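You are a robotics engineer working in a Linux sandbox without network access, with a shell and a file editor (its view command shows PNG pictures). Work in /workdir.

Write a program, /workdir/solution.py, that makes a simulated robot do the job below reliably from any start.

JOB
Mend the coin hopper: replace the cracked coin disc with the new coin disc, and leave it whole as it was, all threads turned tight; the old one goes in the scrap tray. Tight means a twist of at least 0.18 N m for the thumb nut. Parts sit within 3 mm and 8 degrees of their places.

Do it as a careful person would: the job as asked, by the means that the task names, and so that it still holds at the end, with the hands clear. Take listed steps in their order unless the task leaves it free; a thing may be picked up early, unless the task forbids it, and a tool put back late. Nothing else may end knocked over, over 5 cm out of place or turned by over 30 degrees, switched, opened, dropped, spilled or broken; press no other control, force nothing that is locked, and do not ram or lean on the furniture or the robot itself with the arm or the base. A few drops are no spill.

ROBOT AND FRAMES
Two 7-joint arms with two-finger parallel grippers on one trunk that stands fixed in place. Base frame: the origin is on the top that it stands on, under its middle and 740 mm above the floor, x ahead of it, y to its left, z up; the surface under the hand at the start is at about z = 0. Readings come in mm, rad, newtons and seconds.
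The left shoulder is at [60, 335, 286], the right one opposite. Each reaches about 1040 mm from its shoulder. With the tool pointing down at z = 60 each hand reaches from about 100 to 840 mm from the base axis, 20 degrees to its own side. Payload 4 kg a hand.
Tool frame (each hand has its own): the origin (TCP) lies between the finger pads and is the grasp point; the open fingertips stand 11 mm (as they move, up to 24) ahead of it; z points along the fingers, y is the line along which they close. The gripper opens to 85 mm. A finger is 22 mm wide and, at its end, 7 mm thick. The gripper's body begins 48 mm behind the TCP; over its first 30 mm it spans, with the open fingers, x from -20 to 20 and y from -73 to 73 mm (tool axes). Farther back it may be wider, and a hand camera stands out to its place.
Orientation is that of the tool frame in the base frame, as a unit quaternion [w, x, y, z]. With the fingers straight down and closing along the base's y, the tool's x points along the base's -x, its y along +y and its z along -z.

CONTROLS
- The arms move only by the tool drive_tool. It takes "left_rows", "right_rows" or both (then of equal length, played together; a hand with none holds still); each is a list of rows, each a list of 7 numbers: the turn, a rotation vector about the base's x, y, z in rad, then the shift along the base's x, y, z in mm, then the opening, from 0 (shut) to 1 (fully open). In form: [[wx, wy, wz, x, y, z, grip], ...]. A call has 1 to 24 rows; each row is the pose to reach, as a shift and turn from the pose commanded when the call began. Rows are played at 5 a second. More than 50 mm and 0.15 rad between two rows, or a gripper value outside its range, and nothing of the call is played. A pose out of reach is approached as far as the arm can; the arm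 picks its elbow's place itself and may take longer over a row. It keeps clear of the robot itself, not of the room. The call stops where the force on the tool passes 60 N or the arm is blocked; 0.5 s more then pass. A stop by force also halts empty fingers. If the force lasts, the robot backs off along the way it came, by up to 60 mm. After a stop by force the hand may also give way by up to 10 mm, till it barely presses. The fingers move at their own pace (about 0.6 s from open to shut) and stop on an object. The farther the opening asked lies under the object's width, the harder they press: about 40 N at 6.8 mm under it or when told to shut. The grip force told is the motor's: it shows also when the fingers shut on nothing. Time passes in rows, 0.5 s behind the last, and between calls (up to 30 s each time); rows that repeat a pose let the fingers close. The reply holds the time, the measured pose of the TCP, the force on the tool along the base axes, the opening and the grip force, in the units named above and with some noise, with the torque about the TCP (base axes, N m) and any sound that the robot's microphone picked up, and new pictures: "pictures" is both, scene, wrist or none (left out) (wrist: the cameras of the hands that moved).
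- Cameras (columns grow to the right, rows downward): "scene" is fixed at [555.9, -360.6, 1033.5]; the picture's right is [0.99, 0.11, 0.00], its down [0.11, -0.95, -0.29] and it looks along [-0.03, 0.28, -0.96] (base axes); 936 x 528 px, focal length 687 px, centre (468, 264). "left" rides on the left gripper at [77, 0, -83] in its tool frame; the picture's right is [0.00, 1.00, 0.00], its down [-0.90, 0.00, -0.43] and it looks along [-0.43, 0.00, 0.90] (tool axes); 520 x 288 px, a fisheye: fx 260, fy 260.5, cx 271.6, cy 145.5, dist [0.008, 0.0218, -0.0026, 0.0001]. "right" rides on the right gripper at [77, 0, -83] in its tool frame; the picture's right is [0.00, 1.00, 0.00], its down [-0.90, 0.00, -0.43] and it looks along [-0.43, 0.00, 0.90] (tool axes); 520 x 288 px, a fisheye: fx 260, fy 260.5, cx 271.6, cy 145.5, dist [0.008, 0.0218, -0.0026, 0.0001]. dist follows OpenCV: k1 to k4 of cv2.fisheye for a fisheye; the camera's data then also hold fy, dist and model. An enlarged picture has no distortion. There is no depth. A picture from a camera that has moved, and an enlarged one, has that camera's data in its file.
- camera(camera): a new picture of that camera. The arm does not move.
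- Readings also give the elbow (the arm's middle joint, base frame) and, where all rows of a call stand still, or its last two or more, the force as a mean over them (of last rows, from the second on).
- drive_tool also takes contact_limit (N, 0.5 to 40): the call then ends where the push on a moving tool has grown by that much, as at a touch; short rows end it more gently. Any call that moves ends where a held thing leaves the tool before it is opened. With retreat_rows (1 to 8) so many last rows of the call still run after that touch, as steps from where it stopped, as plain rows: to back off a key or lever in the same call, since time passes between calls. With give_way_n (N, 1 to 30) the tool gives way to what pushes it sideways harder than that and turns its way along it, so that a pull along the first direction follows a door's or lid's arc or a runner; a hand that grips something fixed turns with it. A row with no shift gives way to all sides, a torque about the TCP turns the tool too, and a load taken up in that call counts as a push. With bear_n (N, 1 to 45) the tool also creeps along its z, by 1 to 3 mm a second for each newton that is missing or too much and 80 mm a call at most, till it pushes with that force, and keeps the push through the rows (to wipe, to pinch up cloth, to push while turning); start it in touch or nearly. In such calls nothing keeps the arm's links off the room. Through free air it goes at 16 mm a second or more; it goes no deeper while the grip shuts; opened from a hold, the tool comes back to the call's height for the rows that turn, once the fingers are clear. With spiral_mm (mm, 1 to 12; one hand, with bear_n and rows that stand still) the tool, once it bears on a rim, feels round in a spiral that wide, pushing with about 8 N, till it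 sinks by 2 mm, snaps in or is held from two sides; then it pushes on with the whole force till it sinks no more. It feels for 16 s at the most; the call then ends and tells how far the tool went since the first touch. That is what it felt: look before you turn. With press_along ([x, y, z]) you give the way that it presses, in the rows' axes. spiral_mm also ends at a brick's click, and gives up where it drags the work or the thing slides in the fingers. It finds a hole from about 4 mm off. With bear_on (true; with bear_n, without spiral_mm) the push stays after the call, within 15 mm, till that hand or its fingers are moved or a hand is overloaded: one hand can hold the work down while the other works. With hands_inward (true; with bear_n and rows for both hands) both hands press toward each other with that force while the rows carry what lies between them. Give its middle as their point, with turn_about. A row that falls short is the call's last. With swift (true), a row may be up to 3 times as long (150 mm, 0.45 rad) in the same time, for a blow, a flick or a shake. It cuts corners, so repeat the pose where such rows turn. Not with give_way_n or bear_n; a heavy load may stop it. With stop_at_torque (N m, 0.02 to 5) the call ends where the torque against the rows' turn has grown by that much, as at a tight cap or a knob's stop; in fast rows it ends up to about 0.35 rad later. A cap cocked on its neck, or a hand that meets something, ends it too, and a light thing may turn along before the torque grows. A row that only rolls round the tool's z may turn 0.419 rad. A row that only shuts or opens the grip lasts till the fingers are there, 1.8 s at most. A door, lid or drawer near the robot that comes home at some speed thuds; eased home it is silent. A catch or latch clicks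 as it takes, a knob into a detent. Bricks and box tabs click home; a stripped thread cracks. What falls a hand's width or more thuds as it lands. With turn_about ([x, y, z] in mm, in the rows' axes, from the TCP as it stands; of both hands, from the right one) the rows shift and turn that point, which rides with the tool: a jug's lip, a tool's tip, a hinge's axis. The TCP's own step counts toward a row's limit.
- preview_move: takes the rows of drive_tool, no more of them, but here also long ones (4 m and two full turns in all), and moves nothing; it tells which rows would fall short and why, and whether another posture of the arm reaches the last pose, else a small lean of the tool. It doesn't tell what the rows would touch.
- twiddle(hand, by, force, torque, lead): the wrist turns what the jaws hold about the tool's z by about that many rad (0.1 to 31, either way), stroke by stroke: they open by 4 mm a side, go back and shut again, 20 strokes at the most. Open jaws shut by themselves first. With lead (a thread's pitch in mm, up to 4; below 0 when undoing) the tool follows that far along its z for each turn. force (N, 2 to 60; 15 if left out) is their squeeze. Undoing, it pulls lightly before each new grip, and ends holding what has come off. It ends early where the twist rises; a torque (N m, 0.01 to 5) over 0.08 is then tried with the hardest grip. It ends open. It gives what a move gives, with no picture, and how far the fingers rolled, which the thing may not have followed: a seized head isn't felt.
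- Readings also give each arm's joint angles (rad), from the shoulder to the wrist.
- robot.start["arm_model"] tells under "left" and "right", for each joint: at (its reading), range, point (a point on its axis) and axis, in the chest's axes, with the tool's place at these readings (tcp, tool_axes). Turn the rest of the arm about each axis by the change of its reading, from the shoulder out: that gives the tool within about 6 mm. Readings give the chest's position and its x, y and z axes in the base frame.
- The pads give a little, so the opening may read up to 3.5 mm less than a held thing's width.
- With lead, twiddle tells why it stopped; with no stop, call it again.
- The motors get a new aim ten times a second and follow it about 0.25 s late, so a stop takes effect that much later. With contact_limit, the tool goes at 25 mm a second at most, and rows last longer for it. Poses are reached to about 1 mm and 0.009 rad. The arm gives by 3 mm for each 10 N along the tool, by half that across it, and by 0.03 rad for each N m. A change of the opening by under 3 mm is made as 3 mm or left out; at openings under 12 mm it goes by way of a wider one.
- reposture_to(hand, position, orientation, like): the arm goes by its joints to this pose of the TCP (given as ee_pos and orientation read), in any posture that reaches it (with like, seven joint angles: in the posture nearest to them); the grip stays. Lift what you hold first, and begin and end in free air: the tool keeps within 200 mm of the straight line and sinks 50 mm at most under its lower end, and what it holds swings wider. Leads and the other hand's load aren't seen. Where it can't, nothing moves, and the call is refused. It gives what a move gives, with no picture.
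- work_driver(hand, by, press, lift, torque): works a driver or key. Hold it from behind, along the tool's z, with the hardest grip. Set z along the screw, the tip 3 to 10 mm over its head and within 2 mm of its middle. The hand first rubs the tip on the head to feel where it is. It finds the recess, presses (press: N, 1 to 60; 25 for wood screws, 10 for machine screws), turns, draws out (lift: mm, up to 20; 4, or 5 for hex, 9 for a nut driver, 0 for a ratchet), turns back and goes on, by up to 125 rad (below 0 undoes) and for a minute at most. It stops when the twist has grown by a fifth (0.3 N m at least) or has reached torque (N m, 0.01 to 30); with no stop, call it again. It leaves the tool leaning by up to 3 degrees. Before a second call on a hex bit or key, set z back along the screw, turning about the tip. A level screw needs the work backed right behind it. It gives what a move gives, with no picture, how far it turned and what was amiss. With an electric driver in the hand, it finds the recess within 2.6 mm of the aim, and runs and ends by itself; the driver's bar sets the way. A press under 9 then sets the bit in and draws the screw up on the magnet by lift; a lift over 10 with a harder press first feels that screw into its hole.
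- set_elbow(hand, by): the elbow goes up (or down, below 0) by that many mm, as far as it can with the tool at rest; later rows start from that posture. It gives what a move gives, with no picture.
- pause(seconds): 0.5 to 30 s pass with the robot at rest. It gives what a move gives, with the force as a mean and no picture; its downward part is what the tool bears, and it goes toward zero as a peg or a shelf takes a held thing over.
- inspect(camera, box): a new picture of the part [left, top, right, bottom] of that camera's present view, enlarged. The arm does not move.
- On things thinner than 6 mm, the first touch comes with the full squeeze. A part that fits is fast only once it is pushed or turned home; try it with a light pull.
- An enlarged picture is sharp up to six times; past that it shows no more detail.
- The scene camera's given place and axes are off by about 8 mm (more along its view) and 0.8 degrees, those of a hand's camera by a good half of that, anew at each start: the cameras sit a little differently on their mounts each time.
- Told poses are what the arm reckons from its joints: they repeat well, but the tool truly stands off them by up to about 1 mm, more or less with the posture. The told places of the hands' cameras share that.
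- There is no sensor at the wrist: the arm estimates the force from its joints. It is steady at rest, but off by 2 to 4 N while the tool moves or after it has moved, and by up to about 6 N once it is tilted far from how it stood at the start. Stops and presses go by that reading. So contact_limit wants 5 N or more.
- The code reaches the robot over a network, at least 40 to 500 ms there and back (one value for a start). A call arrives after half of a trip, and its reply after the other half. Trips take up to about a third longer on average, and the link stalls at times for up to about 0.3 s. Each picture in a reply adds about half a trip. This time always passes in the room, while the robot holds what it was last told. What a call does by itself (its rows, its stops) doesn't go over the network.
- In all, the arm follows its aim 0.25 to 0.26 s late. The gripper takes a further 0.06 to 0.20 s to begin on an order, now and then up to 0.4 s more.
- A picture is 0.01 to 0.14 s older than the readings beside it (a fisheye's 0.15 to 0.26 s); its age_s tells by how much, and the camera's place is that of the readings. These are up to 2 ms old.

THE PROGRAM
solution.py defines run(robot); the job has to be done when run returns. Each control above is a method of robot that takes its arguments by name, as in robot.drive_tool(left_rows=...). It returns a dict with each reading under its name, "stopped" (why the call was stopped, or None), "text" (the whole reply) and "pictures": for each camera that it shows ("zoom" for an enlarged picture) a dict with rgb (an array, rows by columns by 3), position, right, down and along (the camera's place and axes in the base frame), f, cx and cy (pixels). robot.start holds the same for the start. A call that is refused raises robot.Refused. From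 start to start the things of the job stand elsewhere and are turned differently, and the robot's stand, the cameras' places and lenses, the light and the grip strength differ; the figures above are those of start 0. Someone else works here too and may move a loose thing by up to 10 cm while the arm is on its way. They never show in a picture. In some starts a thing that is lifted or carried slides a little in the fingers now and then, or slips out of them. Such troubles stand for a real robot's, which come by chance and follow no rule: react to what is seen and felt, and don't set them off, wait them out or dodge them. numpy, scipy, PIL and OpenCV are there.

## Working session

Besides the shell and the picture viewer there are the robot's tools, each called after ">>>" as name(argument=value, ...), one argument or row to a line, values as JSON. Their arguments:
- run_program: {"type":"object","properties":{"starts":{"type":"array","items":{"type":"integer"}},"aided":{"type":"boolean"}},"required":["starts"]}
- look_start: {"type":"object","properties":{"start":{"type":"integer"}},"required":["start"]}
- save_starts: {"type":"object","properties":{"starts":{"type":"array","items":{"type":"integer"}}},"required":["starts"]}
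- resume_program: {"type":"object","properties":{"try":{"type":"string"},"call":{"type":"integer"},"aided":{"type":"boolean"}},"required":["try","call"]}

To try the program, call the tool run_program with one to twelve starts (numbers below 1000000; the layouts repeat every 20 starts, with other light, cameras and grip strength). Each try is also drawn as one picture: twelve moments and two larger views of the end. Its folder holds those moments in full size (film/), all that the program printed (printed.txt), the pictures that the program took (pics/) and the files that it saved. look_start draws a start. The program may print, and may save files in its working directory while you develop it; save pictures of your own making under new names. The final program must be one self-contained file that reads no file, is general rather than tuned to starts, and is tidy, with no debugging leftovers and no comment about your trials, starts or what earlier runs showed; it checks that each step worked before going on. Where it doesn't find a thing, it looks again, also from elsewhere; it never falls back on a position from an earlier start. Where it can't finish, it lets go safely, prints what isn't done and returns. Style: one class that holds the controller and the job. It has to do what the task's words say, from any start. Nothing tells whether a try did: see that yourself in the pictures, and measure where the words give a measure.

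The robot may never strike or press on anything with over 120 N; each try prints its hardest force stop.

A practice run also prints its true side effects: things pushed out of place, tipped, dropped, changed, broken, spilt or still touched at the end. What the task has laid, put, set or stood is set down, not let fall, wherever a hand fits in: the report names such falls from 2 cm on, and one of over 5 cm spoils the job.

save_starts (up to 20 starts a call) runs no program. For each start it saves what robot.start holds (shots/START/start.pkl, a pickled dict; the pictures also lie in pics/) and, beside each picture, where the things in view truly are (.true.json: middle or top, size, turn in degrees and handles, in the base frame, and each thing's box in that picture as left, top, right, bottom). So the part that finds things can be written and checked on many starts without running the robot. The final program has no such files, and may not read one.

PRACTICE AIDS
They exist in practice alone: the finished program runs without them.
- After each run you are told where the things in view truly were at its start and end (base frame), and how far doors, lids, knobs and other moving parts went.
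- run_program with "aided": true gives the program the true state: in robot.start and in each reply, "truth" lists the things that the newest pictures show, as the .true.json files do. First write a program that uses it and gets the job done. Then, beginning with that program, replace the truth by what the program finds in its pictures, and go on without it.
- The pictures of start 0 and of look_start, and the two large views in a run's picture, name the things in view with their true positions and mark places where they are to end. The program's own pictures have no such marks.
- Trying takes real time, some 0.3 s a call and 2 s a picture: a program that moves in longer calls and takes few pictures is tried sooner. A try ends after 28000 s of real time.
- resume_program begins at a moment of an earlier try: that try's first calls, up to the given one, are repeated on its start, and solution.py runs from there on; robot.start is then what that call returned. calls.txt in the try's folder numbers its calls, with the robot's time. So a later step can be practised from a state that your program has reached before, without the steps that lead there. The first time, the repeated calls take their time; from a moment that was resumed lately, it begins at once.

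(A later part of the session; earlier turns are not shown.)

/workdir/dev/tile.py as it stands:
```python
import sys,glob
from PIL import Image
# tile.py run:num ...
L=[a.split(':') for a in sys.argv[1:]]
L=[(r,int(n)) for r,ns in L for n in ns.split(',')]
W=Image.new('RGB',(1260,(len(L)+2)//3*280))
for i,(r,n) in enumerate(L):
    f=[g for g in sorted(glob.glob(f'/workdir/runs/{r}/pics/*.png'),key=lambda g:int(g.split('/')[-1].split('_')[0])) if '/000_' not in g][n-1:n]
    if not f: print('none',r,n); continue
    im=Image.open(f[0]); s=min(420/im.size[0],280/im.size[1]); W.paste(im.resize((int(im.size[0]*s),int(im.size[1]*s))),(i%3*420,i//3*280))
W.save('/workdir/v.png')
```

View /workdir/runs/060_start399/film.png

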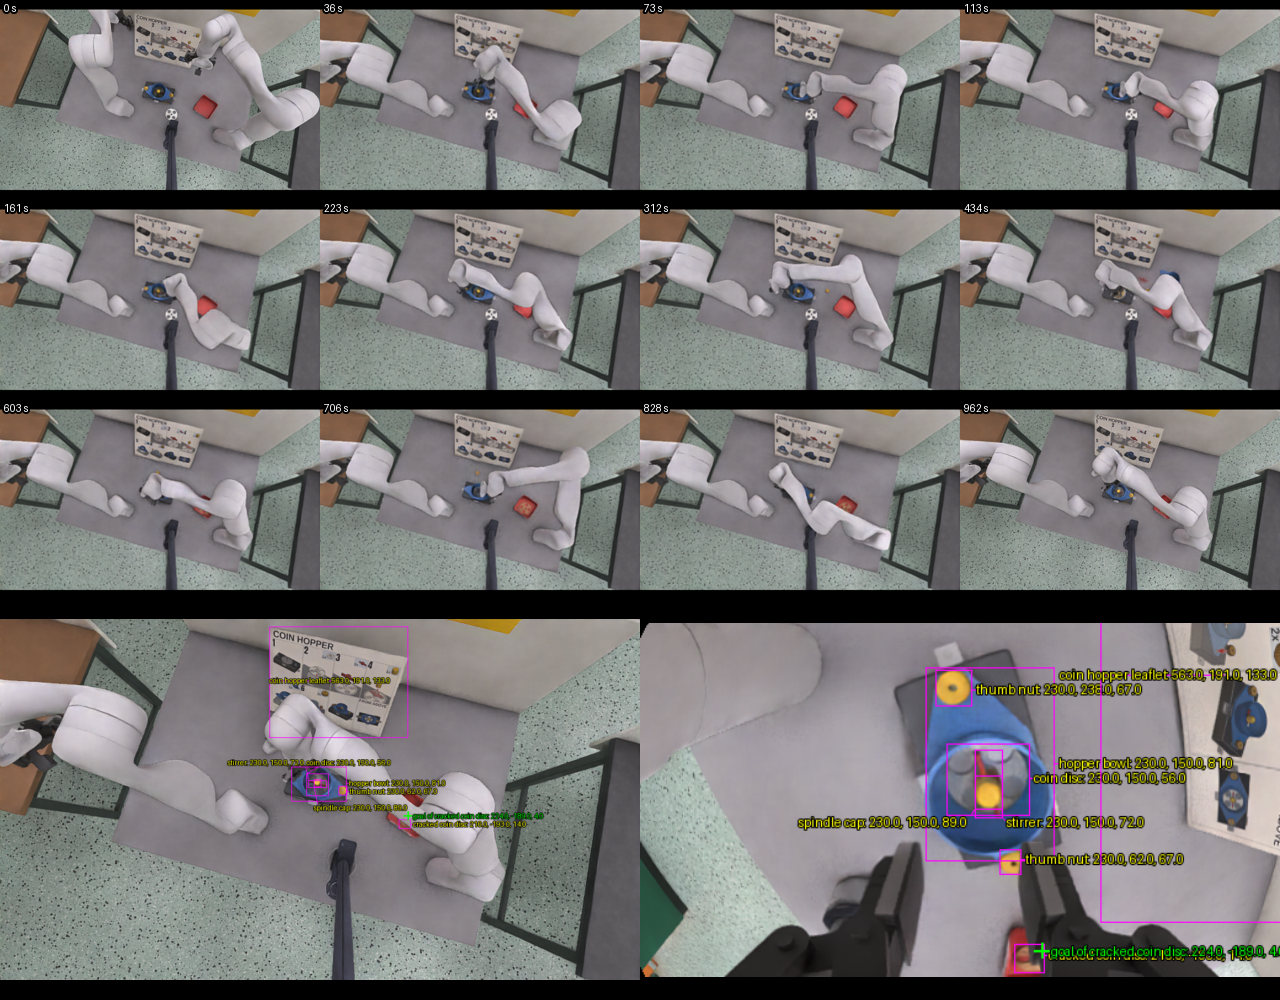

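```bash
cd /workdir && md5sum solution.py runs/060_start399/solution.py runs/059_start380/solution.py && sed -n 1,110p solution.py && grep -n "^class \|^def " solution.py | wc -l && grep -n "^class " solution.py && grep -n -i "start [0-9]\|trial\|debug\|earlier run\|TODO" solution.py
```

```text
4232c066b8e0519aae01a4c184cfd494  solution.py
4232c066b8e0519aae01a4c184cfd494  runs/060_start399/solution.py
4232c066b8e0519aae01a4c184cfd494  runs/059_start380/solution.py
"""Mend the coin hopper: replace its cracked coin disc and put it together again.

Things are found by fitting models of their edges to pictures. One arm does all work on the
hopper, after calibrating its hand camera there; the other is parked, and helps only with a disc
or tray that the first can't reach. Lengths are in mm, angles in rad and poses are 4x4 matrices.

A step that goes amiss raises InterruptedError and is tried again once the hand is free and every
part is accounted for. RuntimeError ends the job.
"""
import math
from types import SimpleNamespace as Record

import cv2
import numpy as np
from numpy.linalg import inv, norm
from scipy.optimize import least_squares
from scipy.spatial.transform import Rotation

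TURN = 2 * math.pi
UP = np.array([0.0, 0.0, 1.0])
ORIGIN = np.eye(4)

# The hopper's x runs through both studs, its y towards the leaflet and the wall behind it.
BODY, STUD = np.array([105, 55, 46]), 88
SEAT = {"disc": 46, "stirrer": 65, "cap": 80, "bowl": 54, "nut": 58}
PIN_TOP, STUD_TOP, TRAY_FLOOR = 92, 70, 4
PITCH, THREAD_TURNS, TIGHT = 1.0, 6, 0.18
BENCH = np.array([[-630, -380], [630, 450]])
PAGE_LEAN = math.radians(60)

# The arms.
SHOULDER = {"left": (60, 335, 286), "right": (60, -335, 286)}
UPPER_ARM, FOREARM, HAND = 421, 314, 310
FINGERTIP, FULL_OPENING = 24, 85
DOWN = np.diag([1.0, -1.0, -1.0, 1.0])
HOVER, PARKED = 45, 400
SPINS = np.arange(24) * TURN / 24
TILTS = np.radians([12, 22, 31, 40, 45, 67, 90, 113, 135, 152, 166])

# How far a fit may shift and turn a thing: on the table, about level, seen roughly, or fallen.
LYING = (4, 4, 1, 0.004, 0.004, 0.1)
LOOSE = (4, 4, 4, 0.02, 0.02, 0.1)
ROUGH = (4, 4, 15, 0.02, 0.02, 0.1)
TUMBLED = (8, 8, 8, 0.15, 0.15, 0.1)
# The share of its edges that a picture has to bear out for a find to be beyond doubt.
SURE = 0.8


# ---------------------------------------------------------------- geometry

def frame(position=(0, 0, 0), yaw=0.0):
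    """A 4x4 pose, turned about z."""
    return motion([*position, 0, 0, yaw])


def motion(step):
    """A 4x4 pose from a shift and a rotation vector."""
    pose = np.eye(4)
    pose[:3, 3] = step[:3]
    pose[:3, :3] = Rotation.from_rotvec(step[3:]).as_matrix()
    return pose


def carry(pose, points):
    return np.asarray(points, float) @ pose[:3, :3].T + pose[:3, 3]


def shifted(pose, shift):
    return frame(shift) @ pose


def raised(pose, height):
    return shifted(pose, (0, 0, height))


def backed(tool, length):
    """A tool pose drawn back along the fingers."""
    return tool @ frame(-length * UP)


def turn_between(start, end):
    return Rotation.from_matrix(end[:3, :3] @ start[:3, :3].T).as_rotvec()


def gap(first, second):
    return norm(first[:3, 3] - second[:3, 3])


def alike(poses, pose, within):
    """Which of some poses are near a pose and turned much like it."""
    unlike = np.abs(poses - pose)
    return (unlike[:, :3, 3].max(1) < within) & (unlike[:, :3, :3].max((1, 2)) < 0.8)


def yaw_of(pose):
    return math.atan2(pose[1, 0] - pose[0, 1], pose[0, 0] + pose[1, 1])


def lean_of(pose):
    return math.acos(np.clip(pose[2, 2], -1, 1))


def swung(pose, axis):
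    """A pose turned by the least that lays its z along an axis."""
    across = np.cross(pose[:3, 2], axis)
    turn = unit(across) * math.atan2(norm(across), pose[:3, 2] @ axis)
    return motion([*pose[:3, 3], *turn]) @ frame(-pose[:3, 3]) @ pose


def lies_flat(pose):
84
876:class HopperRepair:
```

```bash
cd /workdir && grep -n -i "tight\|twist" solution.py | head -50; grep -n -i "def disc\|disc_" solution.py | head; ls runs/060_start398/pics | head -40
```

```text
27:PITCH, THREAD_TURNS, TIGHT = 1.0, 6, 0.18
774:    twist = (hinge * unit(np.cross(upper_arm, forearm))).sum(1)
780:                   200 * (twist - 0.3), np.maximum(100 * (2.95 - roll), -1), 200 * (2.4 - bearing)],
1058:            self.tighten(part)
1247:    def tighten(self, nut):
1253:        tight_rounds = 0
1264:            tight_rounds += self.bears_twist(arm, nut)
1265:            if tight_rounds == 2:
1267:        raise InterruptedError(f"the {nut.name} doesn't get tight")
1269:    def bears_twist(self, arm, nut):
1270:        """Whether a nut resists with more than the twist asked for.
1272:        The twist is the torque that goes as the jaws open. It swings as the fingers ride over the
1280:            if gripping - arm.torque[2] > 1.2 * TIGHT:
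1714:        """The number of the cheapest pose, if any; a tight way adds to it and to those like it."""
231:def disc_shape(colour):
315:    def disc(name, colour):
318:        return thing(name, "disc", disc_shape(colour), bulk, 7, 36, 24,
000_left.json
000_left.png
000_right.json
000_right.png
000_scene.json
000_scene.png
001_scene.json
001_scene.png
002_left.json
002_left.png
003_right.json
003_right.png
004_zoom.json
004_zoom.png
005_scene.json
005_scene.png
006_zoom.json
006_zoom.png
007_zoom.json
007_zoom.png
016_zoom.json
016_zoom.png
019_zoom.json
019_zoom.png
021_zoom.json
021_zoom.png
027_zoom.json
027_zoom.png
031_zoom.json
031_zoom.png
078_zoom.json
078_zoom.png
084_zoom.json
084_zoom.png
088_zoom.json
088_zoom.png
130_zoom.json
130_zoom.png
136_zoom.json
136_zoom.png
```

```bash
cd /workdir && sed -n 231,245p solution.py && sed -n 1247,1285p solution.py && grep -c Trouble runs/059_*/printed.txt runs/060_*/printed.txt | grep -v ":0"; python dev/tile.py 060_start398:21,27,31 2>&1 | tail -2
```

```text
def disc_shape(colour):
    edges = [ring(12, 19, face=1)]
    for face, plate, hub in ((1, 5, 19), (-1, 0, 0)):
        edges += [square(5.58, hub, face=face, spacing=0.9)]
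        for wall in (0, 1):
            edges += [ring(41.5, plate, wall=wall, face=face, spacing=4),
                      repeated(ring(11.9, plate, (19, 19), wall=-wall, face=face, spacing=3), 4)]
    return Record(edges=np.vstack(edges), solids=[drum(ORIGIN, 12, 0, 19)], colour=colour,
                  period=TURN / 4, radius=42, height=19, step=2.5, tint=0.25,
                  postures=(0, TURN / 2))


def bowl_shape():
    ear = [mirrored(line((32, 48.95, 3.5), (99, 12.75, 3.5), spacing=2)),
           line((102, -8, 3.5), (102, 8, 3.5)), line((-28, 50.3, 3.5), (28, 50.3, 3.5), spacing=3),
    def tighten(self, nut):
        """Run a nut down with a light grip, then turn it with the hardest till that slips."""
        arm = self.main
        half = self.stroke_plan(arm, nut)[0]
        if gap(arm.pose, self.grip_on_stud(nut, 0)) > 6:
            self.reach_for_nut(nut)
        tight_rounds = 0
        for _ in range(math.ceil((THREAD_TURNS + 3) * TURN / (2 * half))):
            left = (nut.pose - nut.seat)[2, 3]
            self.swing_back(arm, nut, half)
            if left > 0.1 * PITCH:
                self.stroke(arm, nut, -2 * half, nut.width - 5)
                self.check_grip(arm, nut)
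                nut.pose = raised(nut.seat, max(0, left - PITCH * 2 * half / TURN))
                continue
            self.stroke(arm, nut, -2 * half, 0, 0)
            self.check_grip(arm, nut)
            tight_rounds += self.bears_twist(arm, nut)
            if tight_rounds == 2:
                return self.slide(arm, raised(arm.aim, HOVER), rest=1)
        raise InterruptedError(f"the {nut.name} doesn't get tight")

    def bears_twist(self, arm, nut):
        """Whether a nut resists with more than the twist asked for.

        The twist is the torque that goes as the jaws open. It swings as the fingers ride over the
        nut's ribs, so it is tried at several places.
        """
        self.swing_back(arm, nut, 0.5)
        for _ in range(9):
            self.stroke(arm, nut, -0.11, 0, 0)
            gripping = arm.torque[2]
            self.set_jaws(arm, nut.opening)
            if gripping - arm.torque[2] > 1.2 * TIGHT:
                return True
        return False

    # ------------------------------------------------------------ picking and placing

runs/059_start384/printed.txt:1
```

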